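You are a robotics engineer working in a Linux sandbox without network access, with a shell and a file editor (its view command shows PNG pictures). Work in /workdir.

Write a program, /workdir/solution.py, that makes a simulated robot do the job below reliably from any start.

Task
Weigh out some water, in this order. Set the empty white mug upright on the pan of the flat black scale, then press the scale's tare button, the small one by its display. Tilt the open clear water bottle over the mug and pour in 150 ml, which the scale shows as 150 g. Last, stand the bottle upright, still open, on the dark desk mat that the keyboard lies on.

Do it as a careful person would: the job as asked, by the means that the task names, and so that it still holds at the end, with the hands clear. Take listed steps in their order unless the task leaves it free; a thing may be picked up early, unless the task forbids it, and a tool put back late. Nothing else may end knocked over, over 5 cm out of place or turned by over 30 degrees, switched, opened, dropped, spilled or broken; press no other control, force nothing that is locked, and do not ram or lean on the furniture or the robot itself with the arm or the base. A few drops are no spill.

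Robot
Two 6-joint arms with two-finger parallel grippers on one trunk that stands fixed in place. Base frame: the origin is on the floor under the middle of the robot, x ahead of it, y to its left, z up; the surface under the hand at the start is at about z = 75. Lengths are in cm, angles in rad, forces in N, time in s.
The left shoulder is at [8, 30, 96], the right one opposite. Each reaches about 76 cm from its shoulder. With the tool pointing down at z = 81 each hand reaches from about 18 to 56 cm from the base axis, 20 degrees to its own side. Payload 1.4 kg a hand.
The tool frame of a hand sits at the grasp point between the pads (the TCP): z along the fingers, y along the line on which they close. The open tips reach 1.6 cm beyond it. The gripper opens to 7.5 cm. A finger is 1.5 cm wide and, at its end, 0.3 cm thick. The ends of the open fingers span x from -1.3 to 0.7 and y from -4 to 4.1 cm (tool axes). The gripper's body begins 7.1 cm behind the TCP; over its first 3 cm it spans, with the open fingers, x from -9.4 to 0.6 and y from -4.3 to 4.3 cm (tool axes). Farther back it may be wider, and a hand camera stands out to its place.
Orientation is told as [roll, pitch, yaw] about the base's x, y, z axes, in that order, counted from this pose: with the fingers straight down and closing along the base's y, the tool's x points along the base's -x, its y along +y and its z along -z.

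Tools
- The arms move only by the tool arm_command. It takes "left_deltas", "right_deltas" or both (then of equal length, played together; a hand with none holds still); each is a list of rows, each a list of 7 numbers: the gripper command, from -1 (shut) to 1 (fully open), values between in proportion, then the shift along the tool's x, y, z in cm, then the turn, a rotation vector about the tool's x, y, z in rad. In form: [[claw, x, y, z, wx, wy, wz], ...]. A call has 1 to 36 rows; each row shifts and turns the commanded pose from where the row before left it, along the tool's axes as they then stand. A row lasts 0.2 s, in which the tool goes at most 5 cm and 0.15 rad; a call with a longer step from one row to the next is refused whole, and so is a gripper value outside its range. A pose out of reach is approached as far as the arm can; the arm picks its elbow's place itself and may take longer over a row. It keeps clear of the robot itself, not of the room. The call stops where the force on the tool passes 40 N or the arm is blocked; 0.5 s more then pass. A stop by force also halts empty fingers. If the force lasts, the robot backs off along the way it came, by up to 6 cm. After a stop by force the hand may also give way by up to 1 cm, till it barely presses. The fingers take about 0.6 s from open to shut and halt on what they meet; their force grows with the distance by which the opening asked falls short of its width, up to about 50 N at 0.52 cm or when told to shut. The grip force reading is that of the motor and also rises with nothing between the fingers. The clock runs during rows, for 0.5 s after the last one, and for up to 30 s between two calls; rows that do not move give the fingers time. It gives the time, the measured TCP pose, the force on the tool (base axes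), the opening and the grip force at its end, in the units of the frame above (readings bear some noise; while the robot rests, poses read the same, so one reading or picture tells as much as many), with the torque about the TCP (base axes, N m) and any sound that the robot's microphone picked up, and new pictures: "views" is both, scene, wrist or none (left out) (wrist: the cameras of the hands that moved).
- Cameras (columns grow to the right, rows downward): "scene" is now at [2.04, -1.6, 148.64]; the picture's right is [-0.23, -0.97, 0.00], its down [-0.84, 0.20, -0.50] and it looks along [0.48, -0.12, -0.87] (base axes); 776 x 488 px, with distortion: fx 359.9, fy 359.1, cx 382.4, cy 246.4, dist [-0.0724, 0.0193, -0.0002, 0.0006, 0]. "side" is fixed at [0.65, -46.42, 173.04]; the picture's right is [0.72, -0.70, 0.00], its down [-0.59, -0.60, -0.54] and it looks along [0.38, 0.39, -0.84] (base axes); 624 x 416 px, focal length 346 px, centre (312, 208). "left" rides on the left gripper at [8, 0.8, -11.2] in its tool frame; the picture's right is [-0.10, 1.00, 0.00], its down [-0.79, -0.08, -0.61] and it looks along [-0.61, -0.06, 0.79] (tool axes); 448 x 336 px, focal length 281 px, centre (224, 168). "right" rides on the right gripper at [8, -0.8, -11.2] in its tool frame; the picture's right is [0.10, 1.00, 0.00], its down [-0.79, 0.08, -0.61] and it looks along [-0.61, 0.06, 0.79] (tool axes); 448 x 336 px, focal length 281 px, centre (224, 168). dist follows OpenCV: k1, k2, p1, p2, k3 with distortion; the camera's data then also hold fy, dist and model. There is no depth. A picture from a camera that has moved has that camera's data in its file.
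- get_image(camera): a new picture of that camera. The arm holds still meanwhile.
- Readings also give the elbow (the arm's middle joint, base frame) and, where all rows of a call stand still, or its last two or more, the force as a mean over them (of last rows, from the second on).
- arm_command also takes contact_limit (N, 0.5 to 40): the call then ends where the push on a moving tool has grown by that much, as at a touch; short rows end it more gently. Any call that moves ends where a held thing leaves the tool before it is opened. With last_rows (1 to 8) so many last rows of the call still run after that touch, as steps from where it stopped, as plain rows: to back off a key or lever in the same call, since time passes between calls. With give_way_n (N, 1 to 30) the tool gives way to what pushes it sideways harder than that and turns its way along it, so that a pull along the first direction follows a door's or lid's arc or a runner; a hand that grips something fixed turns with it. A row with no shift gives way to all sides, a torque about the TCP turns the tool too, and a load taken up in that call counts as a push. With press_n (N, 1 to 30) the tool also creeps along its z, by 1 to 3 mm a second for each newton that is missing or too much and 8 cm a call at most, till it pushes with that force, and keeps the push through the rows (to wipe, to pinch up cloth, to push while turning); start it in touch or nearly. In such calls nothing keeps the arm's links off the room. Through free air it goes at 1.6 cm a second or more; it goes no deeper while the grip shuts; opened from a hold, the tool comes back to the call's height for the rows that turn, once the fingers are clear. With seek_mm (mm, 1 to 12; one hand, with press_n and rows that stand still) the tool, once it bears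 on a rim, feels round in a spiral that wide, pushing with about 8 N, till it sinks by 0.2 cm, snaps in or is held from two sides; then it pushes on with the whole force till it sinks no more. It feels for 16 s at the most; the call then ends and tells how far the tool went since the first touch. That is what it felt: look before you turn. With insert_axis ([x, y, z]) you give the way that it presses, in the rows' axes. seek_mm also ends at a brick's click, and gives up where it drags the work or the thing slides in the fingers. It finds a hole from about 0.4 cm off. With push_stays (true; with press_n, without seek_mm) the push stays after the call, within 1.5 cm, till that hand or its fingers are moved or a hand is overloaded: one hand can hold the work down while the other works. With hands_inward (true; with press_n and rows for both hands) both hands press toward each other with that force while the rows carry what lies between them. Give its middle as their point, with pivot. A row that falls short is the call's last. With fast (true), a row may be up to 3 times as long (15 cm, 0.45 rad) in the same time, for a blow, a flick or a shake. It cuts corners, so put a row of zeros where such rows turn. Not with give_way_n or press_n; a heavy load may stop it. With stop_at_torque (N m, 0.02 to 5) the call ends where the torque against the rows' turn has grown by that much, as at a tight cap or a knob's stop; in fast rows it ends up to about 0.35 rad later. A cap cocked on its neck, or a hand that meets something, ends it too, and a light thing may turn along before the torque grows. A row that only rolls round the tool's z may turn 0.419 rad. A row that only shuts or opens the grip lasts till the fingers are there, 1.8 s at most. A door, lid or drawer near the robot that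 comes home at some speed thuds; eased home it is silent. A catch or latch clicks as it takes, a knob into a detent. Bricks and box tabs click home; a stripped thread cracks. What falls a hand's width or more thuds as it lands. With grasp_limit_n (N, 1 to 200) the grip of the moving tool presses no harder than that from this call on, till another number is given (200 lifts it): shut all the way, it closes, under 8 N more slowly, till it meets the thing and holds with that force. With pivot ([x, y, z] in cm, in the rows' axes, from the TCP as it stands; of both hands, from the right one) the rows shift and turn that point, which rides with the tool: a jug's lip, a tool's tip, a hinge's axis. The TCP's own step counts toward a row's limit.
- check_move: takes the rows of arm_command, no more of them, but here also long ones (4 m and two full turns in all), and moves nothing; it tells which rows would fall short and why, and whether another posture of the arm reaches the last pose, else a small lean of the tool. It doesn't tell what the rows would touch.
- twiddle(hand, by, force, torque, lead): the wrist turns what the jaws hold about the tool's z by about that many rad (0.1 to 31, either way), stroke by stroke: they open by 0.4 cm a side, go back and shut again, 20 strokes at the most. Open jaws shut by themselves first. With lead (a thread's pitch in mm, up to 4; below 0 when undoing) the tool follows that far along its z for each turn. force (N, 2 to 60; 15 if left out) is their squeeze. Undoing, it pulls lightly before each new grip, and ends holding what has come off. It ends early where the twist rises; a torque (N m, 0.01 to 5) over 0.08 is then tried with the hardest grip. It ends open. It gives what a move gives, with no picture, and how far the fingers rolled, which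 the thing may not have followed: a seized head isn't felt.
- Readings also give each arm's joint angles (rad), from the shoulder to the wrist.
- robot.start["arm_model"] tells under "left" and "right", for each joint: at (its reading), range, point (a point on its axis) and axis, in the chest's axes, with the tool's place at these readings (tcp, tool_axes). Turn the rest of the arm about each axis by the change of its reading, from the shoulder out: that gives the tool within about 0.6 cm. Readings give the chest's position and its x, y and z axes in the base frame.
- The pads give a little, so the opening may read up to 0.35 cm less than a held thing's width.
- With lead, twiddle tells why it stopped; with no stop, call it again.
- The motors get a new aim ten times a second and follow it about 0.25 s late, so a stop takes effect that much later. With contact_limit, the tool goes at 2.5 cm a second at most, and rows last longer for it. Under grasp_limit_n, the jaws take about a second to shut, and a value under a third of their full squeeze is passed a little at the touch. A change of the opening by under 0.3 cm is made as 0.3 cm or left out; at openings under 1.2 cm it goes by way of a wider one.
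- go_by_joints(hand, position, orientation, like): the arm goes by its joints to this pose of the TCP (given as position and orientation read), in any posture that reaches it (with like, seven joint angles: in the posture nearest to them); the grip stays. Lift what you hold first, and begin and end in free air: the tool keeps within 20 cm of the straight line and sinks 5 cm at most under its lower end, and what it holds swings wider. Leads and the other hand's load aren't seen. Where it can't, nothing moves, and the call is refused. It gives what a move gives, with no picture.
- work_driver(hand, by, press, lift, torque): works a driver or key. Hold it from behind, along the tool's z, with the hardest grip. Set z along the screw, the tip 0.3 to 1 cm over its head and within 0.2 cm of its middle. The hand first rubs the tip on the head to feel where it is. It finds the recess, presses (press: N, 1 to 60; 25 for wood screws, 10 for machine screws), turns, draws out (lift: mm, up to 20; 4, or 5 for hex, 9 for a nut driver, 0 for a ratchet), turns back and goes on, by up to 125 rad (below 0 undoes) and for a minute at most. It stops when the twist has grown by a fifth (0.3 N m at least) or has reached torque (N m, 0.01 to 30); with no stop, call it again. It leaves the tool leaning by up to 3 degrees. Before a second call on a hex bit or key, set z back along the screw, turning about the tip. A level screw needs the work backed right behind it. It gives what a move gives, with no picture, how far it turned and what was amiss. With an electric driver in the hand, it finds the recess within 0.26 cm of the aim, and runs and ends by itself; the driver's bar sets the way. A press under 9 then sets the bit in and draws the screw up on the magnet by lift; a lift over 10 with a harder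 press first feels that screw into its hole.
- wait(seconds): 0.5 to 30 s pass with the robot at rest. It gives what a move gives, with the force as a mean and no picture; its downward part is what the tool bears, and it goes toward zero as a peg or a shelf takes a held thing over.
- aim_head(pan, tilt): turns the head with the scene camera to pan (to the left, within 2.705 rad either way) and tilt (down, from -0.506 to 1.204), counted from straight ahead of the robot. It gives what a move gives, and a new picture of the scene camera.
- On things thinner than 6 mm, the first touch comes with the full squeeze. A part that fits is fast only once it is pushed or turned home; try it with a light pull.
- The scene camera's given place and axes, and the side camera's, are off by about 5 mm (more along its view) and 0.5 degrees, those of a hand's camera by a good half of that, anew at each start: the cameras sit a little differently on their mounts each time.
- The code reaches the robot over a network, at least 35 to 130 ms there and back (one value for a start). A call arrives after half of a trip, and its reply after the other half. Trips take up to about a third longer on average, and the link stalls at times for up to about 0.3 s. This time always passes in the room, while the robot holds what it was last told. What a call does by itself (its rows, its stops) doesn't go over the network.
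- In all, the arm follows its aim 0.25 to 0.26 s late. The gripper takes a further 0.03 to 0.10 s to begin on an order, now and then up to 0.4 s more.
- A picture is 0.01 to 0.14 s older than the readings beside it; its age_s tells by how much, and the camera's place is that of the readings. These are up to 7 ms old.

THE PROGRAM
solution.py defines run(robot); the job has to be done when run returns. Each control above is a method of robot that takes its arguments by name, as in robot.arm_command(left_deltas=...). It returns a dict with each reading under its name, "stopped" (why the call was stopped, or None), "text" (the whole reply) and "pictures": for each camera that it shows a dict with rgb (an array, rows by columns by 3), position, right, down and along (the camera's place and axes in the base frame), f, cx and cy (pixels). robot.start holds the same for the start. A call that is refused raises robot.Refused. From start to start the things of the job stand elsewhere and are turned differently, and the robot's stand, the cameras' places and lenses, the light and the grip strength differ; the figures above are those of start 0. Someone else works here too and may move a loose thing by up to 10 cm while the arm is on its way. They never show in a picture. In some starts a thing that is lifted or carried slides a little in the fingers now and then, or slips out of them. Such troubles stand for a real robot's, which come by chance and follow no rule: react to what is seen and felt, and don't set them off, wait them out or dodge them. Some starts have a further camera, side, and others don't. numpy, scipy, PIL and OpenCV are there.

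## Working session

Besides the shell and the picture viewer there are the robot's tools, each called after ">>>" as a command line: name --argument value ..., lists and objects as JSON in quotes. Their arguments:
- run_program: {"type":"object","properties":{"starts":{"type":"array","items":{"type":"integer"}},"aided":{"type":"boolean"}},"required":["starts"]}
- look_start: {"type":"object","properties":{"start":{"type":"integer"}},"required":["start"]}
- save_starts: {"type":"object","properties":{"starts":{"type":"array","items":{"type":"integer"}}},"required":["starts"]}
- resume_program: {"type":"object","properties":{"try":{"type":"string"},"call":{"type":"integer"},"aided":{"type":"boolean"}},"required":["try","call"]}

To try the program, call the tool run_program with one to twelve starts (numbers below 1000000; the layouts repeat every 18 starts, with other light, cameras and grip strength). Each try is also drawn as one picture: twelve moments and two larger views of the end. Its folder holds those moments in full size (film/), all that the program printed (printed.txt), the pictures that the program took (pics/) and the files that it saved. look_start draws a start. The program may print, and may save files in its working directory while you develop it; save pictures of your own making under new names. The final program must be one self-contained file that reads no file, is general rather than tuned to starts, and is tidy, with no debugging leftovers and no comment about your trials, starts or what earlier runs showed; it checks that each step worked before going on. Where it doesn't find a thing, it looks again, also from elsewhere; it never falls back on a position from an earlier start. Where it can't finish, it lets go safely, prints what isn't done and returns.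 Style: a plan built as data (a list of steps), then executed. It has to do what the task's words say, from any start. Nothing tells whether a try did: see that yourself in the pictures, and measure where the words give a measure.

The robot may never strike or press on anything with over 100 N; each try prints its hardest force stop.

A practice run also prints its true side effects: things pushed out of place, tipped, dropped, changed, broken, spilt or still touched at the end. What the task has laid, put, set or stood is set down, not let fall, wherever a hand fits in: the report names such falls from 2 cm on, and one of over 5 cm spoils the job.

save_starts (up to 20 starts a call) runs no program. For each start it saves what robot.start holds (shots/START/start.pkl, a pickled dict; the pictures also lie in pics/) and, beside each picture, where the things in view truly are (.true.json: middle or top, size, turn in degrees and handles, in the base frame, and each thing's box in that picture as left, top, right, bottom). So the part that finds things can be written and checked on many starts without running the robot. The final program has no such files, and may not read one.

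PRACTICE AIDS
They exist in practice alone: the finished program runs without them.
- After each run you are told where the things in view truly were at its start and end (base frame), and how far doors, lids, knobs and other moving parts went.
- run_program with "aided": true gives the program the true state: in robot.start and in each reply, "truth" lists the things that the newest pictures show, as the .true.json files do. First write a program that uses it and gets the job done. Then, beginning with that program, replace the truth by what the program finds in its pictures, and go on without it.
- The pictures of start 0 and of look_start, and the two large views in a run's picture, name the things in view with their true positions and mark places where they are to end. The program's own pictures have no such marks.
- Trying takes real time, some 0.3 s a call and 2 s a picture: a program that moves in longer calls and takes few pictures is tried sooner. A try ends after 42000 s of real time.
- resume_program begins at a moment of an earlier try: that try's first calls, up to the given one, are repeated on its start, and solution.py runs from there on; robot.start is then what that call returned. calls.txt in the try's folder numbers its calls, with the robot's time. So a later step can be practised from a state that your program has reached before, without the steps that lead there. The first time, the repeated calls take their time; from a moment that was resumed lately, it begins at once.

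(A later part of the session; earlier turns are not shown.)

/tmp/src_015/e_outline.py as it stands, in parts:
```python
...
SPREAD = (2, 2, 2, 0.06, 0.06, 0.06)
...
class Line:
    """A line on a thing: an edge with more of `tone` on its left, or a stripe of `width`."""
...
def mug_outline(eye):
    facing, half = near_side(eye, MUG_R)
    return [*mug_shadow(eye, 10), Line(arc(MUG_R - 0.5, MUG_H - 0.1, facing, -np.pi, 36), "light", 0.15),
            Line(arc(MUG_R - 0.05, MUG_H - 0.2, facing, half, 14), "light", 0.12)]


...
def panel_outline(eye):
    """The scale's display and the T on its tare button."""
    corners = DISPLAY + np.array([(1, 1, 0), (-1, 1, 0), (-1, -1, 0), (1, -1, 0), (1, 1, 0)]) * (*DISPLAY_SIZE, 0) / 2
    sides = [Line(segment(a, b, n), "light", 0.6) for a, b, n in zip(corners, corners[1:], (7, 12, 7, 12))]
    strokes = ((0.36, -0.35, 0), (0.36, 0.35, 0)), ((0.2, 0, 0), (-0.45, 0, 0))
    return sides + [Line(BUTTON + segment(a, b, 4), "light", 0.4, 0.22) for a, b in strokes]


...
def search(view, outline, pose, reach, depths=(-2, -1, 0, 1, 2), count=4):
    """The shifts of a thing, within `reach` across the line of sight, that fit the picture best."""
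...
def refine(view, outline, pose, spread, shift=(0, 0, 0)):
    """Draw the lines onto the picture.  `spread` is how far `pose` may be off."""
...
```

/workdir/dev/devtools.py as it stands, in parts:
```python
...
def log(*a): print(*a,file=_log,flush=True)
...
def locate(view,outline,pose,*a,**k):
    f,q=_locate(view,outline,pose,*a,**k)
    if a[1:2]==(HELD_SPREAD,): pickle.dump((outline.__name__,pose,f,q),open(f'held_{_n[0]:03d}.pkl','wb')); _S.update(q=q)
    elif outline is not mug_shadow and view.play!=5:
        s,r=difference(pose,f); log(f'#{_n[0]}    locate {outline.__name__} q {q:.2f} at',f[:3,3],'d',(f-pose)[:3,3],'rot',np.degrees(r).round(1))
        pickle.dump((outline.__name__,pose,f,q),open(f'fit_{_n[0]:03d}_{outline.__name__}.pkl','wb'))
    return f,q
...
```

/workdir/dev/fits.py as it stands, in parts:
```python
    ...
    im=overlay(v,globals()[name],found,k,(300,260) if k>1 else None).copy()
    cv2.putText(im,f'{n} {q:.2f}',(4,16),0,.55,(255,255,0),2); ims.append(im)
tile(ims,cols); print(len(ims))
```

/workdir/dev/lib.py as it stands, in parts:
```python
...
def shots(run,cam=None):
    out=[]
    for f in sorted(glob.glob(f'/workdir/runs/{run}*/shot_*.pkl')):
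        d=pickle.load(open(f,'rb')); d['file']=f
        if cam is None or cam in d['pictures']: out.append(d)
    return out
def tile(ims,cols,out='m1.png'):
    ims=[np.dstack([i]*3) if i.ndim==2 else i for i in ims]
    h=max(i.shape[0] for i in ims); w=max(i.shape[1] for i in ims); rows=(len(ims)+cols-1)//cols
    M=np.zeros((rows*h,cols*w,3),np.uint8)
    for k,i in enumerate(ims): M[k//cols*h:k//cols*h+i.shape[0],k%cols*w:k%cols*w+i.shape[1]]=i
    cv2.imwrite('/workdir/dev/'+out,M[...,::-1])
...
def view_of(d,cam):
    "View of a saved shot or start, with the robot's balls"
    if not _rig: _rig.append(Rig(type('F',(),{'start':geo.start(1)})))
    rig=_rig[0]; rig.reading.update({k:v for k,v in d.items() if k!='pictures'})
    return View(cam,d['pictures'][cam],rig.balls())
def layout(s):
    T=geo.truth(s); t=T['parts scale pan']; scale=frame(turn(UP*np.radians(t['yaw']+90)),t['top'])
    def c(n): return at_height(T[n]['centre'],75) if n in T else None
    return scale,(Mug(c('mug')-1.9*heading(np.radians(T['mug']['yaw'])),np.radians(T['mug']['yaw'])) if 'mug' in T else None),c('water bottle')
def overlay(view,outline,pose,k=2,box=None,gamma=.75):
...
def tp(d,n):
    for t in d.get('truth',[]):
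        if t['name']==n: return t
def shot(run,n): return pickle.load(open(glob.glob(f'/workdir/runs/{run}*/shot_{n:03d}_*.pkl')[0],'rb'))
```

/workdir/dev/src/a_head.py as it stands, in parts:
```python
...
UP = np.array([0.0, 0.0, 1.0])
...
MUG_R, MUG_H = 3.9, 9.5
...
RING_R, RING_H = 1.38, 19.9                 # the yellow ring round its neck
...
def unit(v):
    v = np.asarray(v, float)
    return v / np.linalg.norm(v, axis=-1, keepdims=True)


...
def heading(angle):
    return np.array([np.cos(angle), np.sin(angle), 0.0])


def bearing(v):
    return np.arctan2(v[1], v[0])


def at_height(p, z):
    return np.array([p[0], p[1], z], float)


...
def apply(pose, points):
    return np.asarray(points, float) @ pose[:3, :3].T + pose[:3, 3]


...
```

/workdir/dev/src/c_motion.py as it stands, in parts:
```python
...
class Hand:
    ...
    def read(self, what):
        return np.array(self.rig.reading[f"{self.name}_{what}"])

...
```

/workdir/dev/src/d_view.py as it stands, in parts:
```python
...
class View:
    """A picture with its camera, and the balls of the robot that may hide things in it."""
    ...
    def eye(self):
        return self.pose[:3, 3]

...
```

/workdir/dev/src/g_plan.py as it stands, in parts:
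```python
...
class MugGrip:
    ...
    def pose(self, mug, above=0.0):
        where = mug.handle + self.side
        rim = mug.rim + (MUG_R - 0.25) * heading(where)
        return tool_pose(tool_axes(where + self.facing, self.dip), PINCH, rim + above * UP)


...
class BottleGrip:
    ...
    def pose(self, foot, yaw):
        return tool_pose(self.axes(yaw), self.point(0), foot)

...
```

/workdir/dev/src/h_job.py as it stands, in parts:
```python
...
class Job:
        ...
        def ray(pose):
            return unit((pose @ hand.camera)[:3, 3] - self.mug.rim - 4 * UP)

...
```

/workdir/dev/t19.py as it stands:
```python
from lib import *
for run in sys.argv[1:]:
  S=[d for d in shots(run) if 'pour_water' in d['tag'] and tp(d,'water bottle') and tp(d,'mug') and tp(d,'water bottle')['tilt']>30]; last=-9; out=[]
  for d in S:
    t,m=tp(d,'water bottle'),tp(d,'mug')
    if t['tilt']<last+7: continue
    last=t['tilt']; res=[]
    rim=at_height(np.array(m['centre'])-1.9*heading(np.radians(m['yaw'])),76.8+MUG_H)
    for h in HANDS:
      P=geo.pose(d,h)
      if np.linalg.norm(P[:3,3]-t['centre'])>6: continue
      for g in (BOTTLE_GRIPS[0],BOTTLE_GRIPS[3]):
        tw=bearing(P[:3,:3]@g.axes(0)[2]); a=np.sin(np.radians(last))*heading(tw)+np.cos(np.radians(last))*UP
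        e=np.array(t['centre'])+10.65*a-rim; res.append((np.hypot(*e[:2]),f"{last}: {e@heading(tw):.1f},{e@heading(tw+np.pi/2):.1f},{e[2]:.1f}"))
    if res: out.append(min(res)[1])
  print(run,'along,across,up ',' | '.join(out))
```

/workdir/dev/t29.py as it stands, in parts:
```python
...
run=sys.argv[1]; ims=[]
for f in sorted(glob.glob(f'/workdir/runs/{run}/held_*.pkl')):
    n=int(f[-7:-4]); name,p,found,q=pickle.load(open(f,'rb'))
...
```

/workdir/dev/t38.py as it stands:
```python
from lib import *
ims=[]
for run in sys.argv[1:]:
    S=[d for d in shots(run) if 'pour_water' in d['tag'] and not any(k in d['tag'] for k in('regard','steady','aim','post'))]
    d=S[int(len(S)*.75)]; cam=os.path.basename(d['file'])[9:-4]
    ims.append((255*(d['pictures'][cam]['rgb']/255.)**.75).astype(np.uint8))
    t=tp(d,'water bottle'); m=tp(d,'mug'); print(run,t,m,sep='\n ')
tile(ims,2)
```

View /workdir/dev/m1.png

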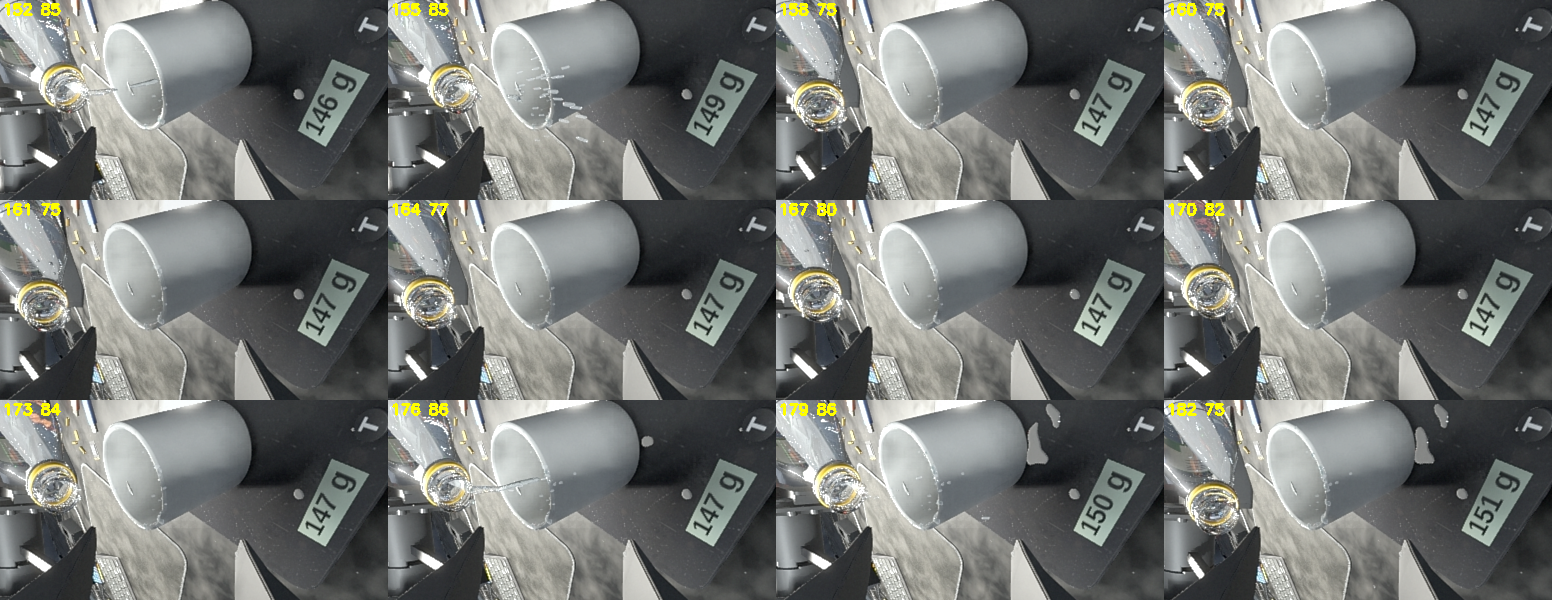

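```bash
cd /workdir/dev; cat src/e_outline.py; grep -n "ring_outline\|locate mug\|locate panel" ../runs/019_start1000/log.txt | sed -n 12,32p | cut -c1-140
```

```text
# ---------------------------------------------------------------- outlines of things

# How far a thing may be from where it is expected: cm along and rad about each axis.
SPREAD = (2, 2, 2, 0.06, 0.06, 0.06)
PANEL_SPREAD = (2, 2, 2, 0.06, 0.06, 0.12)
HELD_SPREAD = (2, 0.2, 2, 0.02, 0.2, 0.02)      # in the tool frame, between the pads


@dataclass
class Line:
    """A line on a thing: an edge with more of `tone` on its left, or a stripe of `width`."""
    points: np.ndarray
    tone: str
    contrast: float
    width: float = 0.0
    either_side: bool = False

    def trace(self, view, points):
        """Where these points of it show, its left-hand normals there, and the pixels to a cm."""
        pixels = view.project(points)
        along = unit(np.gradient(pixels, axis=-2) + 1e-9)
        return pixels, along[..., ::-1] * (1, -1), view.focal[0] / np.maximum(view.depth(points), 2)

    def response(self, view, pixels, normals, scale, blur):
        """How much these pixels look like the line; 1 is as it should be."""
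        image = view.tones[self.tone]
        across = normals * np.maximum(self.width * scale + 0.5 * blur, blur)[..., None]
        left, right = sample(image, pixels + across), sample(image, pixels - across)
        if self.width:
            return (sample(image, pixels) - np.maximum(left, right)) / self.contrast
        return (abs(left - right) if self.either_side else left - right) / self.contrast


def arc(radius, z, middle, half, n):
    angles = np.asarray(middle)[..., None] + np.asarray(half)[..., None] * np.linspace(-1 + 1 / n, 1 - 1 / n, n)
    return np.stack([radius * np.cos(angles), radius * np.sin(angles), z + 0 * angles], -1)


def flanks(radius, low, high, facing, half, n):
    """The two sides of an upright cylinder as they show."""
    heights = np.linspace(low, high, n)[:, None] * UP
    return arc(radius, 0, facing + half, 0, 1) + heights, arc(radius, 0, facing - half, 0, 1) + heights[::-1]


def near_side(eye, radius):
    """Middle and half width of the part of an upright cylinder that faces the eye."""
    return np.arctan2(eye[..., 1], eye[..., 0]), np.arccos(np.minimum(radius / np.hypot(eye[..., 0], eye[..., 1]), 1))


def mug_shadow(eye, n=7):
    facing, half = near_side(eye, MUG_R)
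    rounds = arc(MUG_R, MUG_H - 0.2, facing + np.pi, np.pi - half, 2 * n), arc(MUG_R - 0.15, 0.2, facing, half, n)
    return [Line(points, "light", 0.5) for points in (*rounds, *flanks(MUG_R, 1, MUG_H - 1, facing, half, n))]


def mug_outline(eye):
    facing, half = near_side(eye, MUG_R)
    return [*mug_shadow(eye, 10), Line(arc(MUG_R - 0.5, MUG_H - 0.1, facing, -np.pi, 36), "light", 0.15),
            Line(arc(MUG_R - 0.05, MUG_H - 0.2, facing, half, 14), "light", 0.12)]


def ring_outline(eye):
    facing, _ = near_side(eye, RING_R)
    return [Line(arc(RING_R, RING_H, facing, 1.7, 14), "yellow", 0.12, 0.6),
            Line(arc(RING_R - 0.15, RING_H, facing + np.pi, 1.4, 4), "yellow", 0.12, 0.6)]


def label_outline(eye):
    facing, half = near_side(eye, LABEL_R)
    low, high = LABEL
    return [Line(arc(LABEL_R, low, facing, 0.9 * half, 14), "green", 0.22),
            Line(arc(LABEL_R, high, facing, -0.9 * half, 10), "light", 0.25),
            *(Line(p, "green", 0.2) for p in flanks(LABEL_R, low + 0.1, low + 0.35, facing, half, 3)),
            *(Line(p, "light", 0.35, either_side=True) for p in flanks(LABEL_R, low + 0.8, high - 0.3, facing, half, 7))]


def bottle_outline(eye):
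    return ring_outline(eye) + label_outline(eye)


def held_bottle_outline(eye):
    """The label from close by, where the thin green line along its top shows too."""
    facing, half = near_side(eye, LABEL_R)
    return [*label_outline(eye), Line(arc(LABEL_R, LABEL[1] + 0.1, facing, 0.85 * half, 10), "green", 0.1, 0.25)]


def segment(a, b, n):
    return np.linspace(a, b, 2 * n + 1)[1::2]


def panel_outline(eye):
    """The scale's display and the T on its tare button."""
    corners = DISPLAY + np.array([(1, 1, 0), (-1, 1, 0), (-1, -1, 0), (1, -1, 0), (1, 1, 0)]) * (*DISPLAY_SIZE, 0) / 2
    sides = [Line(segment(a, b, n), "light", 0.6) for a, b, n in zip(corners, corners[1:], (7, 12, 7, 12))]
    strokes = ((0.36, -0.35, 0), (0.36, 0.35, 0)), ((0.2, 0, 0), (-0.45, 0, 0))
    return sides + [Line(BUTTON + segment(a, b, 4), "light", 0.4, 0.22) for a, b in strokes]


def scale_outline(eye):
    return [*panel_outline(eye), Line(LOGO + segment((0, -2, 0), (0, 2, 0), 8), "light", 0.3, 0.6)]


def likeness(view, lines, pose, shifts=((0, 0, 0),), blur=1.5):
    """For each shift of the thing: how well its lines show, and how much of them is in sight."""
    values, seen = [], []
    for line in lines:
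        points = apply(pose, line.points) + np.asarray(shifts)[:, None]
        pixels, normals, scale = line.trace(view, points)
        values.append(np.clip(line.response(view, pixels, normals, scale, blur), -0.5, 1))
        seen.append(view.shows(points, pixels))
    values, seen = np.hstack(values), np.hstack(seen)
    return (values * seen).sum(1) / np.maximum(seen.sum(1), 1), seen.mean(1)


def lines_of(outline, view, pose):
    return outline(apply(np.linalg.inv(pose), view.eye))


def search(view, outline, pose, reach, depths=(-2, -1, 0, 1, 2), count=4):
    """The shifts of a thing, within `reach` across the line of sight, that fit the picture best."""
    lines = lines_of(outline, view, pose)
    middle = apply(pose, np.vstack([line.points for line in lines]).mean(0))
    ray, step = unit(middle - view.eye), 3.5 * max(view.depth(middle), 8) / view.focal[0]
    right = unit(np.cross(view.pose[:3, 1], ray))
    ticks = np.arange(-(reach // step), reach // step + 1) * step
    grid = np.stack(np.meshgrid(ticks, ticks, depths, indexing="ij"), -1)
    shifts = grid.reshape(-1, 3) @ np.array([right, np.cross(ray, right), ray])
    value, seen = likeness(view, lines, pose, shifts, 3.0)
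    score = ((value - 0.2) * seen - 0.01 * np.linalg.norm(shifts, axis=1)).reshape(grid.shape[:3])
    peaks = np.flatnonzero(score == ndimage.maximum_filter(score, 3))
    return shifts[peaks[np.argsort(-score.flat[peaks])[:count]]]


def refine(view, outline, pose, spread, shift=(0, 0, 0)):
    """Draw the lines onto the picture.  `spread` is how far `pose` may be off."""
    pivot = apply(pose, np.vstack([line.points for line in lines_of(outline, view, pose)]).mean(0))

    def moved(x):
        return frame(turn(x[3:]), pivot + x[:3]) @ shifted(pose, -pivot)

    x, prior = np.concatenate([shift, np.zeros(3)]), np.diag(1 / np.square(spread))
    for reach in (6, 4, 3, 2):
        now, offsets, rows = moved(x), np.arange(-reach, reach + 0.1, 0.25)[:, None], []
        nudged = [moved(x + 1e-3 * axis) for axis in np.eye(6)]
        for line in lines_of(outline, view, now):
            points = apply(now, line.points)
            pixels, normals, scale = line.trace(view, points)
            response = line.response(view, pixels + offsets[..., None] * normals, normals, scale, 1.2)
            best = np.argmax(response * np.exp(-0.4 * (offsets / reach) ** 2), 0)
            weight = np.clip(response[best, np.arange(len(best))], 0, 1) * (abs(offsets[best, 0]) < reach)
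            slopes = [((view.project(apply(p, line.points)) - pixels) * normals).sum(1) / 1e-3 for p in nudged]
            rows.append(np.column_stack([*slopes, offsets[best, 0], weight * view.shows(points, pixels)]))
        rows = np.vstack(rows)
        slopes, gaps, step = rows[:, :6], rows[:, 6], np.zeros(6)
        for _ in range(5):
            weights = 0.4 * rows[:, 7] / (1 + ((gaps - slopes @ step) / (0.35 * reach)) ** 2)
            step = np.linalg.solve(slopes.T * weights @ slopes + prior, slopes.T @ (weights * gaps) - prior @ x)
        x = x + step
    return moved(x)


def locate(view, outline, pose, reach=4.0, spread=SPREAD, depths=(-2, -1, 0, 1, 2)):
    """Find a thing near `pose` in a close picture: (its pose, how well it shows from 0 to 1)."""
    def quality(found):
        value, seen = likeness(view, lines_of(outline, view, found), found)
        return float(value[0] * min(1, 0.4 + seen[0]) * (seen[0] > 0.25))

    fits = [refine(view, outline, pose, spread, shift) for shift in search(view, outline, pose, reach, depths)]
    best = max(fits, key=quality)
    return best, quality(best)
92:#78    locate panel_outline q 0.98 at [39.3  30.75 76.33] d [ 1.45 -1.23 -0.47] rot [ 0.5  1.2 -6.2]
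93:#78    locate mug_outline q 0.89 at [39.29 30.65 77.17] d [ 0.03 -0.31  0.37] rot [0.9 1.4 0.1]
98:#82    locate ring_outline q 0.98 at [54.49 41.35 84.79] d [-0.5  -1.2   0.08] rot [ 0.  -0.  -0.3]
100:#84    locate panel_outline q 0.98 at [38.8  30.87 75.67] d [ 0.94 -1.12 -1.13] rot [ 2.7  2.1 -4.3]
101:#84    locate mug_outline q 0.61 at [39.45 30.42 76.46] d [ 0.18 -0.54 -0.34] rot [1.2 3.2 0.2]
104:#86    locate ring_outline q 0.75 at [55.44 42.   83.52] d [-0.26  0.44 -0.26] rot [-0.4  1.1 -0.2]
109:#92    locate ring_outline q 0.78 at [55.53 42.28 84.02] d [-0.25  0.11 -0.22] rot [-0.6  1.  -0.1]
114:#95    locate ring_outline q 0.83 at [55.45 42.5  84.75] d [-0.16  0.45 -0.23] rot [-0.5  1.9 -0.1]
119:#98    locate ring_outline q 0.87 at [55.78 43.23 84.81] d [-0.36  0.48 -0.11] rot [-0.7  1.7 -0. ]
124:#101    locate ring_outline q 0.81 at [56.06 43.6  84.33] d [-0.24  0.58 -0.05] rot [-0.2  1.2  0. ]
129:#104    locate ring_outline q 0.73 at [56.04 44.17 84.18] d [-0.16  0.87 -0.01] rot [-0.2  1.3 -0. ]
134:#107    locate ring_outline q 0.78 at [56.24 44.02 84.79] d [-0.22  0.59  0.18] rot [-0.1  1.3 -0. ]
139:#110    locate ring_outline q 0.79 at [56.6  44.3  84.94] d [-0.01  0.78 -0.03] rot [-0.1  0.8 -0.1]
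144:#113    locate ring_outline q 0.75 at [56.55 44.24 84.95] d [-0.08  0.67 -0.01] rot [-0.2  0.9 -0.1]
149:#116    locate ring_outline q 0.69 at [56.59 44.21 85.16] d [-0.09  0.6   0.09] rot [-0.1  1.  -0. ]
154:#119    locate ring_outline q 0.73 at [56.79 44.42 85.29] d [ 0.05  0.71 -0.02] rot [-0.   0.7 -0.1]
159:#122    locate ring_outline q 0.75 at [56.71 44.12 85.39] d [-0.08  0.52  0.05] rot [ 0.   1.2 -0.1]
164:#125    locate ring_outline q 0.71 at [56.78 44.14 85.32] d [-0.08  0.54 -0.06] rot [-0.2  0.9 -0.1]
169:#128    locate ring_outline q 0.79 at [56.89 44.3  85.66] d [-0.1   0.65  0.07] rot [ 0.1  1.  -0.1]
174:#131    locate ring_outline q 0.80 at [56.66 44.63 86.07] d [-0.83  0.39  0.22] rot [-0.1  0.9 -0.1]
179:#134    locate ring_outline q 0.81 at [56.52 44.69 85.85] d [-0.39  0.61  0.1 ] rot [-0.   0.9 -0.1]
```

```bash
cd /workdir/dev; cat > t40.py <<'EOF'
# true mouth over the rim, from the watcher's picture re-posed on the true mug and panel
from lib import *
def mouths(run):
    s=int(run.split('start')[1]); scale=layout(s%18)[0]; out=[]; C=None
    for f in sorted(glob.glob(f'/workdir/runs/{run}/fit_*_ring_outline.pkl')):
        n=int(os.path.basename(f)[4:7]); d=shot(run,n); cam=os.path.basename(glob.glob(f'/workdir/runs/{run}/shot_{n:03d}_*')[0])[9:-4]
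        _,exp,found,q=pickle.load(open(f,'rb')); t,m=tp(d,'water bottle'),tp(d,'mug')
        if not t or not m or q<.5: continue
        v=view_of(d,cam); foot=at_height(np.array(m['centre'])-1.9*heading(np.radians(m['yaw'])),76.8)
        if tp(d,'parts scale tare button'):
            pass
        def both(eye):
            L=[Line(apply(scale,l.points),l.tone,l.contrast,l.width) for l in panel_outline(apply(np.linalg.inv(scale),eye))]
            return L+[Line(l.points+foot,l.tone,l.contrast,l.width) for l in mug_outline(eye-foot)]
        if C is None or np.linalg.norm(C[0]-v.eye)>.1:
            P,qq=locate(v,both,np.eye(4),4.0); P=refine(v,both,P,SPREAD); C=v.eye,P,qq
        Pi=np.linalg.inv(C[1]); eye=apply(Pi,v.eye); ray=unit(apply(Pi,apply(found,RING_H*UP))-eye)
        c=np.array(t['centre']); a=np.radians(t['tilt']); tw=bearing(exp[:3,2])
        B=tw+np.radians(np.arange(-25,25,.2)); ax=np.column_stack([np.sin(a)*np.cos(B),np.sin(a)*np.sin(B),np.cos(a)+0*B]); R=c+(RING_H-10.65)*ax
        gap=np.linalg.norm(np.cross(R-eye,ray),axis=1); k=np.argmin(gap+.5*abs(B-tw))
        e=c+10.65*ax[k]-foot-MUG_H*UP; h=heading(B[k]); l=heading(B[k]+np.pi/2)
        out.append((t['tilt'],e@h,e@l,e[2],gap[k],C[2],np.degrees(B[k]-tw),ray@h,ray@l,ray[2]))
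    return np.array(out)
if __name__=='__main__':
  for run in sorted(os.path.basename(r) for p in sys.argv[1:] for r in glob.glob(f'/workdir/runs/{p}*')):
    o=mouths(run)
    if len(o)<5: print(run,'-'); continue
    o=o[2:]; mid=o[o[:,0]>=o[:,0].max()-9]; a=mid[:3].mean(0); b=mid[-3:].mean(0)
    print(run.ljust(14),f'{a[0]:.0f}: {a[1]:5.1f} {a[2]:5.1f} {a[3]:4.1f} | {b[0]:.0f}: {b[1]:5.1f} {b[2]:5.1f} {b[3]:4.1f} | gap {mid[:,4].mean():.1f} q {b[5]:.2f} dyaw {b[6]:3.0f} ray',b[7:].round(1),flush=True)
EOF
(python t40.py 014 017_start1001 > o0.txt 2>&1 & python t40.py 015 016_start46 019 > o1.txt 2>&1; wait); cat o0.txt o1.txt
```

```text
014_start11    79:  -1.2  -0.1  7.7 | 83:  -1.5  -0.1  7.6 | gap 0.4 q 0.67 dyaw  -5 ray [-0.9 -0.3 -0.2]
014_start12    79:  -1.2   0.5  7.2 | 86:  -1.4   0.2  7.4 | gap 0.3 q 0.78 dyaw  -1 ray [-1.   0.1 -0.2]
014_start13    79:  -0.9   0.2  4.7 | 86:  -0.8   0.3  4.4 | gap 0.2 q 0.95 dyaw  -4 ray [-0.9 -0.1 -0.4]
014_start14    80:  -0.7   0.0  7.9 | 83:  -1.3   0.1  7.7 | gap 0.5 q 0.66 dyaw   6 ray [-1.   0.  -0.3]
014_start15    80:  -0.9   0.3  8.0 | 84:  -1.1  -0.1  7.1 | gap 0.5 q 0.84 dyaw   0 ray [-0.9 -0.1 -0.4]
014_start16    80:  -0.1   0.5  7.8 | 86:  -0.5  -0.1  7.6 | gap 0.3 q 0.40 dyaw  -9 ray [-0.9 -0.3 -0.2]
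014_start17    80:  -1.2  -0.1  7.6 | 83:  -1.3  -0.1  7.5 | gap 0.3 q 0.64 dyaw  -8 ray [-1.  -0.2 -0.2]
017_start1001  79:  -1.4   0.3  7.5 | 86:  -1.6   0.2  7.5 | gap 0.5 q 0.75 dyaw  -4 ray [-1.  -0.1 -0.2]
015_start37    79:  -0.6  -0.5  7.5 | 86:  -0.5  -0.3  7.5 | gap 0.3 q 0.60 dyaw  -1 ray [-1.  0. -0.]
015_start39    79:  -0.4   0.4  7.6 | 83:  -1.1   0.2  7.4 | gap 0.2 q 0.79 dyaw  -2 ray [-1.   0.  -0.2]
015_start40    79:  -1.0   0.2  7.8 | 86:  -1.0  -0.1  7.5 | gap 0.3 q 0.58 dyaw  -4 ray [-0.9 -0.2 -0.2]
015_start41    79:  -0.1  -1.2  4.8 | 83:  -0.3  -0.7  5.1 | gap 0.2 q 0.71 dyaw  -5 ray [-0.6  0.7 -0.3]
015_start42    79:  -0.6  -0.6  7.8 | 85:  -0.9  -0.8  7.3 | gap 0.5 q 0.81 dyaw  -6 ray [-1.  -0.1 -0.3]
015_start46 -
016_start46    63:  -2.0  -0.2  7.2 | 66:  -1.9  -0.3  6.4 | gap 0.3 q 0.73 dyaw  -4 ray [-0.9  0.3 -0.3]
Traceback (most recent call last):
  File "/workdir/dev/t40.py", line 26, in <module>
    o=mouths(run)
  File "/workdir/dev/t40.py", line 9, in mouths
    v=view_of(d,cam); foot=at_height(np.array(m['centre'])-1.9*heading(np.radians(m['yaw'])),76.8)
  File "/workdir/dev/lib.py", line 32, in view_of
    return View(cam,d['pictures'][cam],rig.balls())
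                    ~~~~~~~~~~~~~^^^^^
KeyError: 'right'
```

```bash
cd /workdir/dev; sed -i "s#runs/{run}\*/shot#runs/{run}/shot#g" lib.py; python t40.py 019; python t19.py 019_start100; python t38.py 019_start100 019_start1000 >/dev/null
```

```text
019_start100   79:  -1.5  -0.2  5.6 | 84:  -0.7   0.0  4.8 | gap 0.3 q 0.70 dyaw   2 ray [-0.8 -0.5 -0.3]
019_start1000  79:  -1.3  -0.3  5.4 | 84:   0.7   1.6  5.8 | gap 0.3 q 0.69 dyaw  10 ray [-0.8 -0.5 -0.3]
019_start64    80:  -0.2  -0.6  4.6 | 86:  -1.6   0.3  4.4 | gap 0.3 q 0.57 dyaw  -0 ray [-0.9  0.3 -0.3]
019_start82    80:  -1.5   0.2  4.7 | 86:  -1.2   0.1  4.3 | gap 0.3 q 0.69 dyaw  -3 ray [-0.7  0.7 -0.3]
019_start100 along,across,up  68: -1.9,-2.5,6.9 | 75: -1.5,-0.8,6.8 | 82: -0.9,-0.8,4.9
```

```bash
cd /workdir/dev; python - <<'EOF'
from t40 import *
o=mouths('019_start1000')
L=open('/workdir/runs/019_start1000/log.txt').read().split('\n')
N=[l.split('cmd')[1] for l in L if 'NUDGE' in l]; S=[l.split('bottle')[1].split('seat')[0] for l in L if 'SLIDE bottle' in l]
print(len(o),len(N),len(S))
for k,r in enumerate(o[2:]): print(r[:5].round(1),N[k][:100] if k<len(N) else '',S[k+5] if k+5<len(S) else '')
EOF
```

```text
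29 29 34
[69.  -0.6  0.2  8.2  0.3]  62.75 meas 63.65 step [2.] miss [-0.13  0.12 -0.08] off [ 0.3  -0.66 -2.5 ]  q 0.45 [ 0.26  0.02 -0.21] [-0.4  1.  -0.9] 
[72.  -0.8  0.1  7.9  0.2]  64.91 meas 66.15 step [2.] miss [ 0.05  0.62 -0.79] off [ 0.45 -0.64 -2.62]  q 0.46 [ 0.22  0.02 -0.19] [-0.5  0.5 -1.2] 
[74.  -1.2 -0.   7.3  0.3]  66.99 meas 68.42 step [2.] miss [-0.3   0.33 -0.82] off [ 0.48 -0.65 -2.64]  q 0.44 [ 0.19  0.03 -0.16] [-0.7  0.4 -1.7] 
[75.  -1.4 -0.1  6.6  0.4]  68.0 meas 69.85 step [2.] miss [-0.35  0.19 -0.28] off [ 0.47 -0.65 -2.66]  q 0.44 [ 0.18  0.03 -0.15] [-0.7  0.4 -1.8] 
[77.  -1.3 -0.3  5.7  0.4]  70.07 meas 71.99 step [2.] miss [-0.06  0.04 -0.12] off [ 0.48 -0.63 -2.62]  q 0.33 [ 0.18  0.03 -0.15] [-0.7  0.4 -1.8] 
[80.  -1.3 -0.3  5.2  0.2]  72.38 meas 74.3 step [0.9] miss [-0.1   0.03 -0.23] off [ 0.49 -0.6  -2.56]  q 0.36 [ 0.18  0.03 -0.15] [-0.7  0.4 -1.8] 
[81.  -1.4 -0.2  5.2  0.3]  73.48 meas 75.4 step [0.39] miss [-0.15  0.02 -0.28] off [ 0.52 -0.58 -2.52]  q 0.29 [ 0.18  0.03 -0.15] [-0.7  0.4 -1.8] 
[81.  -1.4 -0.3  5.2  0.3]  73.48 meas 75.4 step [0.76] miss [-0.16 -0.04 -0.27] off [ 0.54 -0.57 -2.48]  q 0.40 [ 0.18  0.03 -0.15] [-0.7  0.4 -1.8] 
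[82.  -1.4 -0.3  4.9  0.3]  74.65 meas 76.58 step [0.37] miss [-0.11 -0.01 -0.11] off [ 0.56 -0.55 -2.43]  q 0.39 [ 0.18  0.03 -0.15] [-0.7  0.4 -1.8] 
[83.  -1.5 -0.4  4.8  0.3]  75.3 meas 77.22 step [0.46] miss [-0.11 -0.1  -0.16] off [ 0.6  -0.54 -2.41]  q 0.41 [ 0.22  0.04 -0.18] [-0.8  0.8 -1.8] 
[83.  -1.5 -0.4  4.8  0.3]  75.32 meas 77.42 step [0.66] miss [-0.06 -0.11 -0.17] off [ 0.65 -0.55 -2.4 ]  q 0.35 [ 0.22  0.04 -0.18] [-0.8  0.8 -1.8] 
[83.  -1.5 -0.4  4.8  0.3]  75.53 meas 77.63 step [0.87] miss [-0.08 -0.13 -0.15] off [ 0.68 -0.55 -2.4 ]  q 0.33 [ 0.22  0.04 -0.18] [-0.8  0.8 -1.8] 
[84.  -1.5 -0.4  4.7  0.3]  76.37 meas 78.47 step [0.52] miss [-0.12 -0.14 -0.17] off [ 0.69 -0.54 -2.38]  q 0.42 [-0.31 -0.07  0.19] [-0.5 -0.8 -1.6] 
[84.  -1.6 -0.5  4.8  0.4]  77.68 meas 79.11 step [0.46] miss [-0.59 -0.32 -0.14] off [ 0.41 -0.46 -2.3 ]  q 0.41 [-0.29 -0.07  0.19] [-0.5 -0.6 -1.5] 
[85.  -1.2 -0.5  4.3  0.3]  78.1 meas 79.5 step [0.48] miss [-0.09 -0.17  0.08] off [ 0.28 -0.42 -2.25]  q 0.41 [-1.01 -0.06  0.5 ] [-0.6  2.8 -1.7] 
[85.  -1.2 -0.4  4.4  0.4]  77.69 meas 80.14 step [0.04] miss [-0.19 -1.25  0.21] off [ 0.23 -0.47 -2.4 ]  q 0.42 [-1.02 -0.05  0.51] [-0.6  2.8 -1.7] 
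[85.  -0.7 -0.3  4.2  0.3]  77.64 meas 80.09 step [-0.02] miss [ 0.2  -0.82  0.46] off [ 0.17 -0.5  -2.45]  q 0.40 [-1.02 -0.05  0.51] [-0.6  2.8 -1.7] 
[86.  -0.5 -0.1  4.4  0.2]  77.98 meas 80.42 step [-0.45] miss [ 0.22 -0.4   0.11] off [ 0.16 -0.5  -2.47]  q 0.41 [-1.23 -0.05  0.66] [-0.6  2.7 -1.8] 
[85.  -0.4  0.2  4.7  0.4]  77.72 meas 80.19 step [-0.17] miss [-0.05 -0.34  0.07] off [ 0.07 -0.49 -2.49]  q 0.41 [-1.38 -0.07  0.57] [-0.9  6.8 -2.3] 
[85.  -0.4  0.5  4.7  0.3]  76.2 meas 80.14 step [-0.01] miss [ 0.13 -1.08  0.11] off [ 0.31 -0.62 -2.73]  q 0.43 [-1.56 -0.07  0.69] [-1.1  7.1 -2.6] 
[85.   0.1  1.   4.8  0.2]  75.33 meas 79.76 step [0.35] miss [-0.14 -0.56  0.16] off [ 0.39 -0.71 -2.93]  q 0.38 [-1.56 -0.07  0.69] [-1.1  7.1 -2.6] 
[75.   1.1  1.   7.1  0.4]  75.71 meas 80.12 step [-6. -4.] miss [-0.02 -0.34  0.11] off [ 0.39 -0.71 -2.93]  q 0.46 [-1.62 -0.03  0.66] [-1.1  9.1 -2.5] 
[77.   1.   1.1  6.9  0.3]  65.55 meas 70.05 step [2.] miss [ 0.26 -0.15  0.49] off [ 0.34 -0.65 -3.05]  q 0.43 [-1.51 -0.01  0.6 ] [-1.   8.7 -2.2] 
[80.   0.8  1.6  6.7  0.3]  66.83 meas 71.61 step [2.] miss [ 0.19 -0.65  0.19] off [ 0.48 -0.66 -3.15]  q 0.44 [-1.61 -0.07  0.7 ] [-1.1  7.8 -2.8] 
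[82.   0.8  1.6  6.4  0.4]  70.56 meas 74.94 step [2.] miss [-0.11 -0.12 -0.83] off [ 0.66 -0.74 -3.16]  q 0.43 [-1.45 -0.02  0.62] [-1.1  7.2 -2.6] 
[84.   0.6  1.6  5.8  0.4]  72.42 meas 77.12 step [2.] miss [-0.4   0.11 -0.73] off [ 0.63 -0.74 -3.18]  q 0.43 [-1.76 -0.02  0.86] [-1.1  6.7 -2.4] 
[86.   0.7  1.6  5.2  0.2]  74.38 meas 78.78 step [1.18] miss [-0.34  0.3  -0.33] off [ 0.65 -0.73 -3.16]  q 0.39 [-1.76 -0.02  0.86] [-1.1  6.7 -2.4] 
```

```bash
cd /workdir/dev; cat > t41.py <<'EOF'
from lib import *
ims=[]
for run in sys.argv[1:]:
    H=[f for f in sorted(glob.glob(f'/workdir/runs/{run}/held_*.pkl')) if 'bottle' in pickle.load(open(f,'rb'))[0]]
    for f in (H[1],H[4],H[len(H)//2],H[-4]):
        n=int(os.path.basename(f)[5:8]); _,p,fit,q=pickle.load(open(f,'rb')); d=shot(run,n); cam=os.path.basename(d.get('file',glob.glob(f'/workdir/runs/{run}/shot_{n:03d}_*')[0]))[9:-4]
        v=View(cam,d['pictures'][cam]); v.pose=np.linalg.inv(geo.pose(d,cam))@v.pose
        im=overlay(v,[held_bottle_outline,ring_outline],[fit,fit],1); cv2.putText(im,f'{n} {q:.2f}',(2,14),0,.5,(255,255,0),2); ims.append(im)
tile(ims,4)
EOF
python t41.py 019_start1000 019_start82 019_start64
```

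```text
(no output)
```

View /workdir/dev/m1.png

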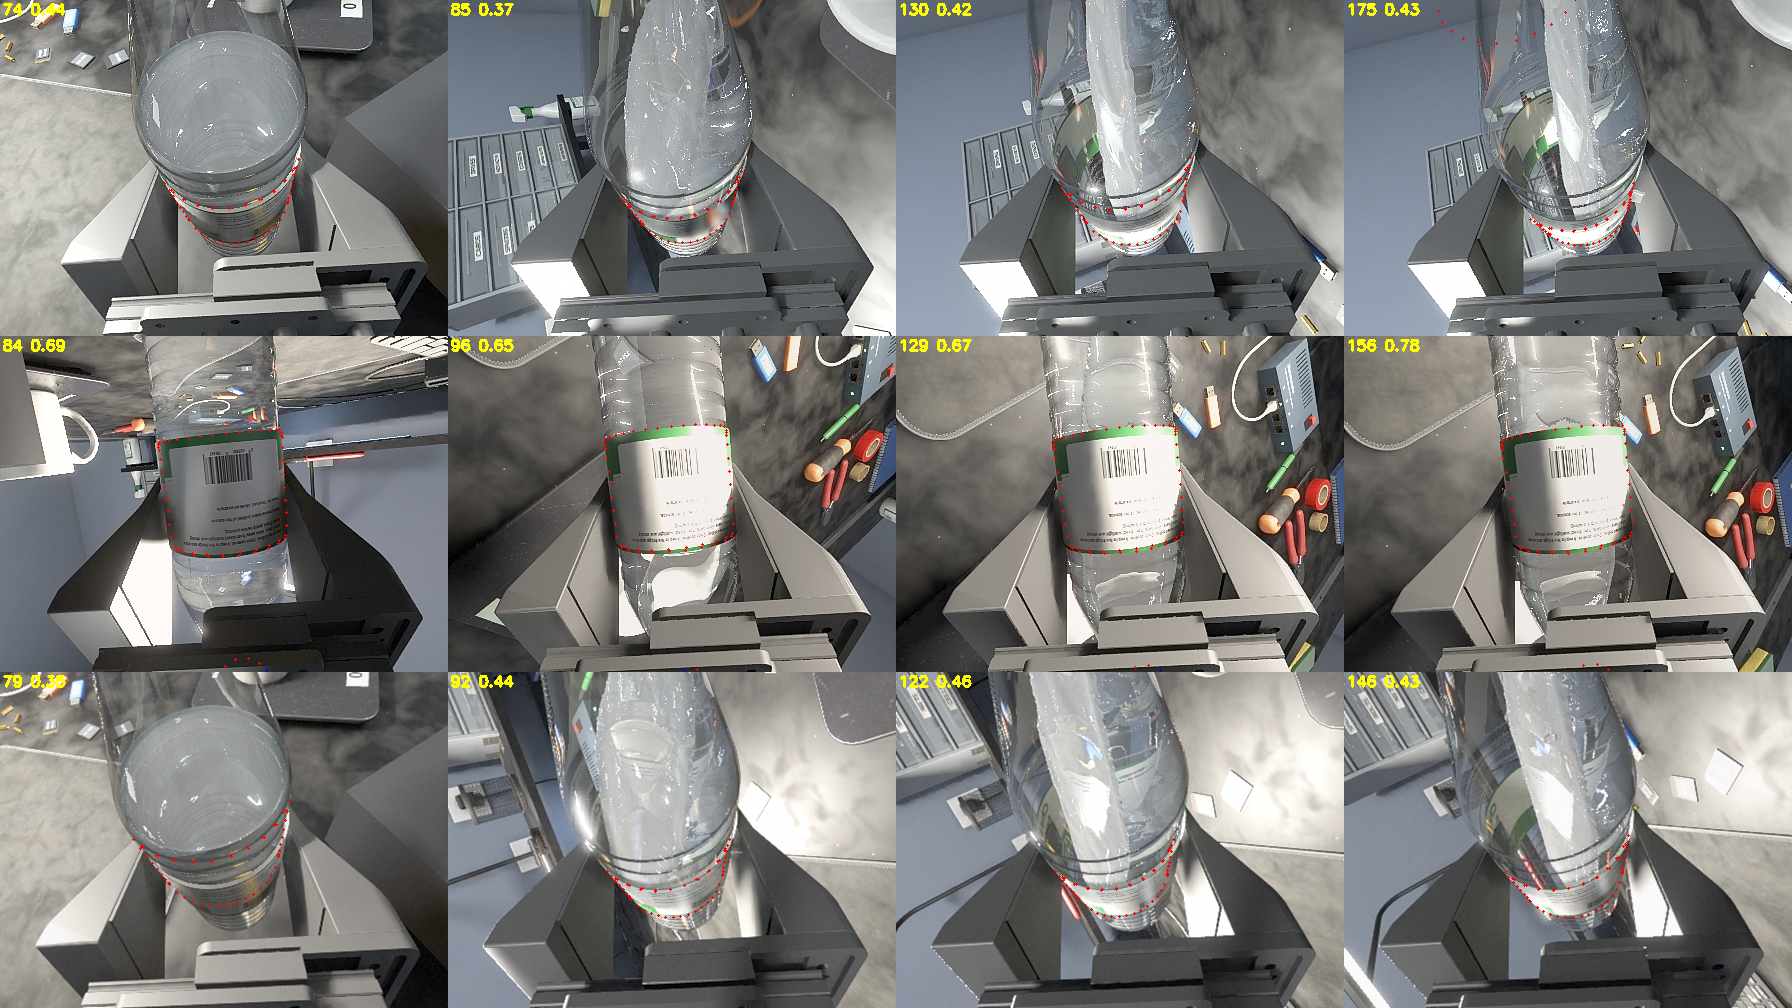

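```bash
cd /workdir/runs; python - <<'EOF'
import glob,re,numpy as np
for d in sorted(glob.glob('01[4579]_*')):
    L=open(d+'/log.txt').read()
    o=[]
    for k in('mug','bottle'):
        q=[float(x) for x in re.findall(f'SLIDE {k} q (\\S+)',L)]
        if q: o.append(f'{k} {min(q):.2f}/{np.median(q):.2f}/{max(q):.2f}')
    S=re.findall(r'SLIDE bottle q \S+ \[(.*?)\] \[(.*?)\]',L)
    if S:
        A=np.array([[*map(float,(a+' '+b).split())] for a,b in S]); o.append(f'maxshift {np.abs(A[:,:3]).max():.1f} maxrot {np.abs(A[:,3:]).max():.1f}')
    print(d,*o)
EOF
```

```text
014_start11 mug 0.45/0.49/0.60 bottle 0.53/0.78/0.83 maxshift 0.4 maxrot 4.9
014_start12 mug 0.55/0.56/0.57 bottle 0.60/0.74/0.77 maxshift 0.7 maxrot 4.5
014_start13 mug 0.52/0.62/0.65 bottle 0.52/0.78/0.85 maxshift 0.2 maxrot 3.3
014_start14 mug 0.46/0.54/0.59 bottle 0.43/0.74/0.77 maxshift 1.9 maxrot 2.6
014_start15 mug 0.52/0.57/0.60 bottle 0.63/0.76/0.80 maxshift 0.5 maxrot 2.4
014_start16 mug 0.51/0.52/0.56 bottle 0.49/0.64/0.68 maxshift 0.5 maxrot 8.5
014_start17 mug 0.48/0.49/0.59 bottle 0.46/0.57/0.64 maxshift 1.1 maxrot 10.2
015_start37 mug 0.55/0.58/0.58 bottle 0.45/0.73/0.77 maxshift 1.6 maxrot 1.9
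015_start39 mug 0.47/0.51/0.56 bottle 0.49/0.71/0.80 maxshift 0.2 maxrot 4.0
015_start40 mug 0.54/0.58/0.62 bottle 0.61/0.75/0.78 maxshift 0.4 maxrot 2.9
015_start41 mug 0.61/0.61/0.63 bottle 0.50/0.61/0.76 maxshift 0.8 maxrot 5.5
015_start42 mug 0.57/0.60/0.60 bottle 0.44/0.69/0.75 maxshift 0.8 maxrot 10.7
015_start46 mug 0.42/0.55/0.61 bottle 0.39/0.45/0.48 maxshift 0.5 maxrot 1.5
017_start1000 mug 0.53/0.58/0.67 bottle 0.05/0.20/0.44 maxshift 0.9 maxrot 6.2
017_start1001 mug 0.47/0.48/0.58 bottle 0.68/0.81/0.85 maxshift 0.6 maxrot 2.2
017_start64 mug 0.43/0.53/0.59 bottle 0.16/0.36/0.50 maxshift 3.9 maxrot 9.4
017_start82
019_start100 mug 0.53/0.58/0.60 bottle 0.30/0.48/0.55 maxshift 1.4 maxrot 1.5
019_start1000 mug 0.48/0.52/0.52 bottle 0.29/0.41/0.64 maxshift 1.8 maxrot 9.1
019_start64 mug 0.42/0.49/0.50 bottle 0.35/0.45/0.52 maxshift 1.7 maxrot 2.3
019_start82 mug 0.57/0.58/0.63 bottle 0.62/0.68/0.80 maxshift 0.2 maxrot 5.6
```

```bash
cd /workdir/dev; cat > t42.py <<'EOF'
import sys,re,numpy as np
for run in sys.argv[1:]:
    L=open(f'/workdir/runs/{run}/log.txt').read().split('\n'); out=[]; tt=None; last=None
    for l in L:
        m=re.search(r'READ \S+ exp \S+ true tilt (\d+)',l)
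        if m: tt=int(m[1])
        m=re.search(r'NUDGE.*meas (\S+)',l)
        if m and tt: last=f'{tt}/{tt-float(m[1]):+.0f}'
        m=re.search(r'SLIDE bottle q (\S+) \[(.*?)\] \[(.*?)\]',l)
        if m:
            s=np.array(m[2].split(),float); r=np.array(m[3].split(),float); out.append(f'{last or "-"} {s[0]:.1f},{s[2]:.1f},{r[1]:.0f}°q{m[1][2]}'); last=None
    print(run,' | '.join(out[1:7]+out[7::3]))
EOF
python t42.py 014_start14 014_start16 014_start17 015_start37 015_start42 019_start82 019_start64
```

```text
014_start14 - 0.5,-1.0,-1°q5 | - 0.6,-1.1,0°q6 | - 0.6,-1.1,1°q7 | - 0.6,-1.1,1°q7 | 64/+2 0.6,-1.1,1°q7 | 66/+3 0.6,-1.1,0°q7 | 68/+3 0.6,-1.1,1°q7 | 74/+3 0.6,-1.1,0°q7 | 80/+2 0.6,-1.1,0°q7 | 82/+2 0.6,-1.1,0°q7 | 85/+3 0.5,-1.0,-1°q7 | 86/+2 0.7,-1.1,1°q7 | 86/+2 0.6,-1.1,0°q7 | 79/+2 0.6,-1.1,0°q7 | 85/+2 0.6,-1.1,0°q7
014_start16 - -0.1,0.5,3°q6 | - 0.1,-0.0,1°q5 | - 0.5,0.1,4°q5 | - 0.1,0.4,5°q5 | 60/-2 0.4,0.1,8°q6 | 62/-2 0.3,0.2,7°q6 | 65/-2 0.4,0.1,8°q5 | 70/-2 0.4,0.2,8°q6 | 76/-2 0.4,0.2,8°q6 | 81/-2 0.3,0.2,8°q6 | 83/-2 0.4,0.1,8°q6 | 85/-2 0.3,0.2,7°q6 | 86/-2 0.4,0.2,6°q6
014_start17 - 0.4,-0.2,4°q5 | - 0.8,-0.4,8°q5 | - 1.0,-0.5,10°q5 | - 1.0,-0.5,10°q5 | 68/+7 1.0,-0.5,10°q5 | 69/+6 1.1,-0.6,10°q5 | 70/+6 1.0,-0.5,10°q5 | 76/+6 1.0,-0.5,10°q5 | 81/+7 1.0,-0.5,10°q6 | 83/+7 1.0,-0.5,10°q6 | 85/+7 1.0,-0.5,10°q6 | 86/+6 1.0,-0.5,10°q6 | 77/+6 1.1,-0.6,10°q5 | 83/+6 1.0,-0.5,10°q6 | - 0.9,-0.6,7°q4
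015_start37 - -0.4,1.1,-0°q6 | - -0.4,1.1,-0°q6 | - -0.4,1.0,-2°q6 | - -0.4,1.0,-1°q6 | 58/-4 -0.3,1.0,-1°q7 | 60/-4 -0.3,1.0,-1°q6 | 61/-4 -0.3,1.0,-1°q7 | 67/-4 -0.3,1.0,-1°q7 | 73/-4 -0.3,1.0,-1°q7 | 79/-4 -0.4,1.0,-1°q7 | 81/-4 -0.3,1.0,-1°q7 | 84/-4 -0.3,1.0,-1°q7 | 86/-4 -0.3,1.0,-1°q7 | 86/-4 -0.4,1.0,-2°q7 | - -0.3,1.0,0°q6
015_start42 - -0.0,0.5,2°q6 | - 0.1,0.4,3°q5 | - 0.2,0.3,4°q6 | - 0.2,0.3,4°q6 | 65/+4 0.4,0.2,6°q6 | 67/+4 0.3,0.2,5°q6 | 68/+3 0.2,0.3,4°q6 | 74/+3 0.2,0.3,4°q6 | 80/+3 0.1,0.4,3°q7 | 82/+4 0.1,0.4,3°q7 | 84/+4 0.8,-0.1,11°q5 | 86/+4 0.1,0.4,3°q7 | 86/+4 0.1,0.4,2°q7 | 85/+3 0.1,0.4,3°q7 | 77/+4 0.4,0.2,6°q6 | 83/+3 0.3,0.2,5°q7 | 86/+3 0.1,0.4,3°q5
019_start82 - 0.1,-0.0,-1°q6 | - 0.1,-0.1,1°q7 | - 0.1,-0.1,-1°q6 | - 0.2,0.0,-5°q6 | 67/+1 0.2,0.0,-6°q6 | 68/+0 0.2,0.0,-5°q6 | 71/+1 0.2,0.0,-6°q6 | 76/+0 0.2,0.0,-5°q6 | 81/+0 0.2,0.0,-4°q6 | 83/-0 0.2,0.0,-4°q7 | 85/+0 0.2,0.0,-4°q7 | 86/+1 0.2,0.0,-4°q7 | - 0.2,0.1,-4°q8
019_start64 - 0.0,0.0,0°q3 | - 0.0,0.0,-0°q4 | - -0.2,0.1,-1°q4 | - -0.9,0.6,-2°q4 | 67/+5 -1.2,0.9,-2°q4 | 69/+5 -1.1,0.8,-2°q4 | 71/+5 -1.7,1.4,-2°q4 | 77/+5 -0.3,0.2,-1°q4 | 81/+5 -1.0,0.7,-2°q5 | 83/+5 -0.3,0.1,-2°q4 | 86/+5 -0.6,0.3,-2°q4 | 86/+5 -0.6,0.3,-2°q3
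```

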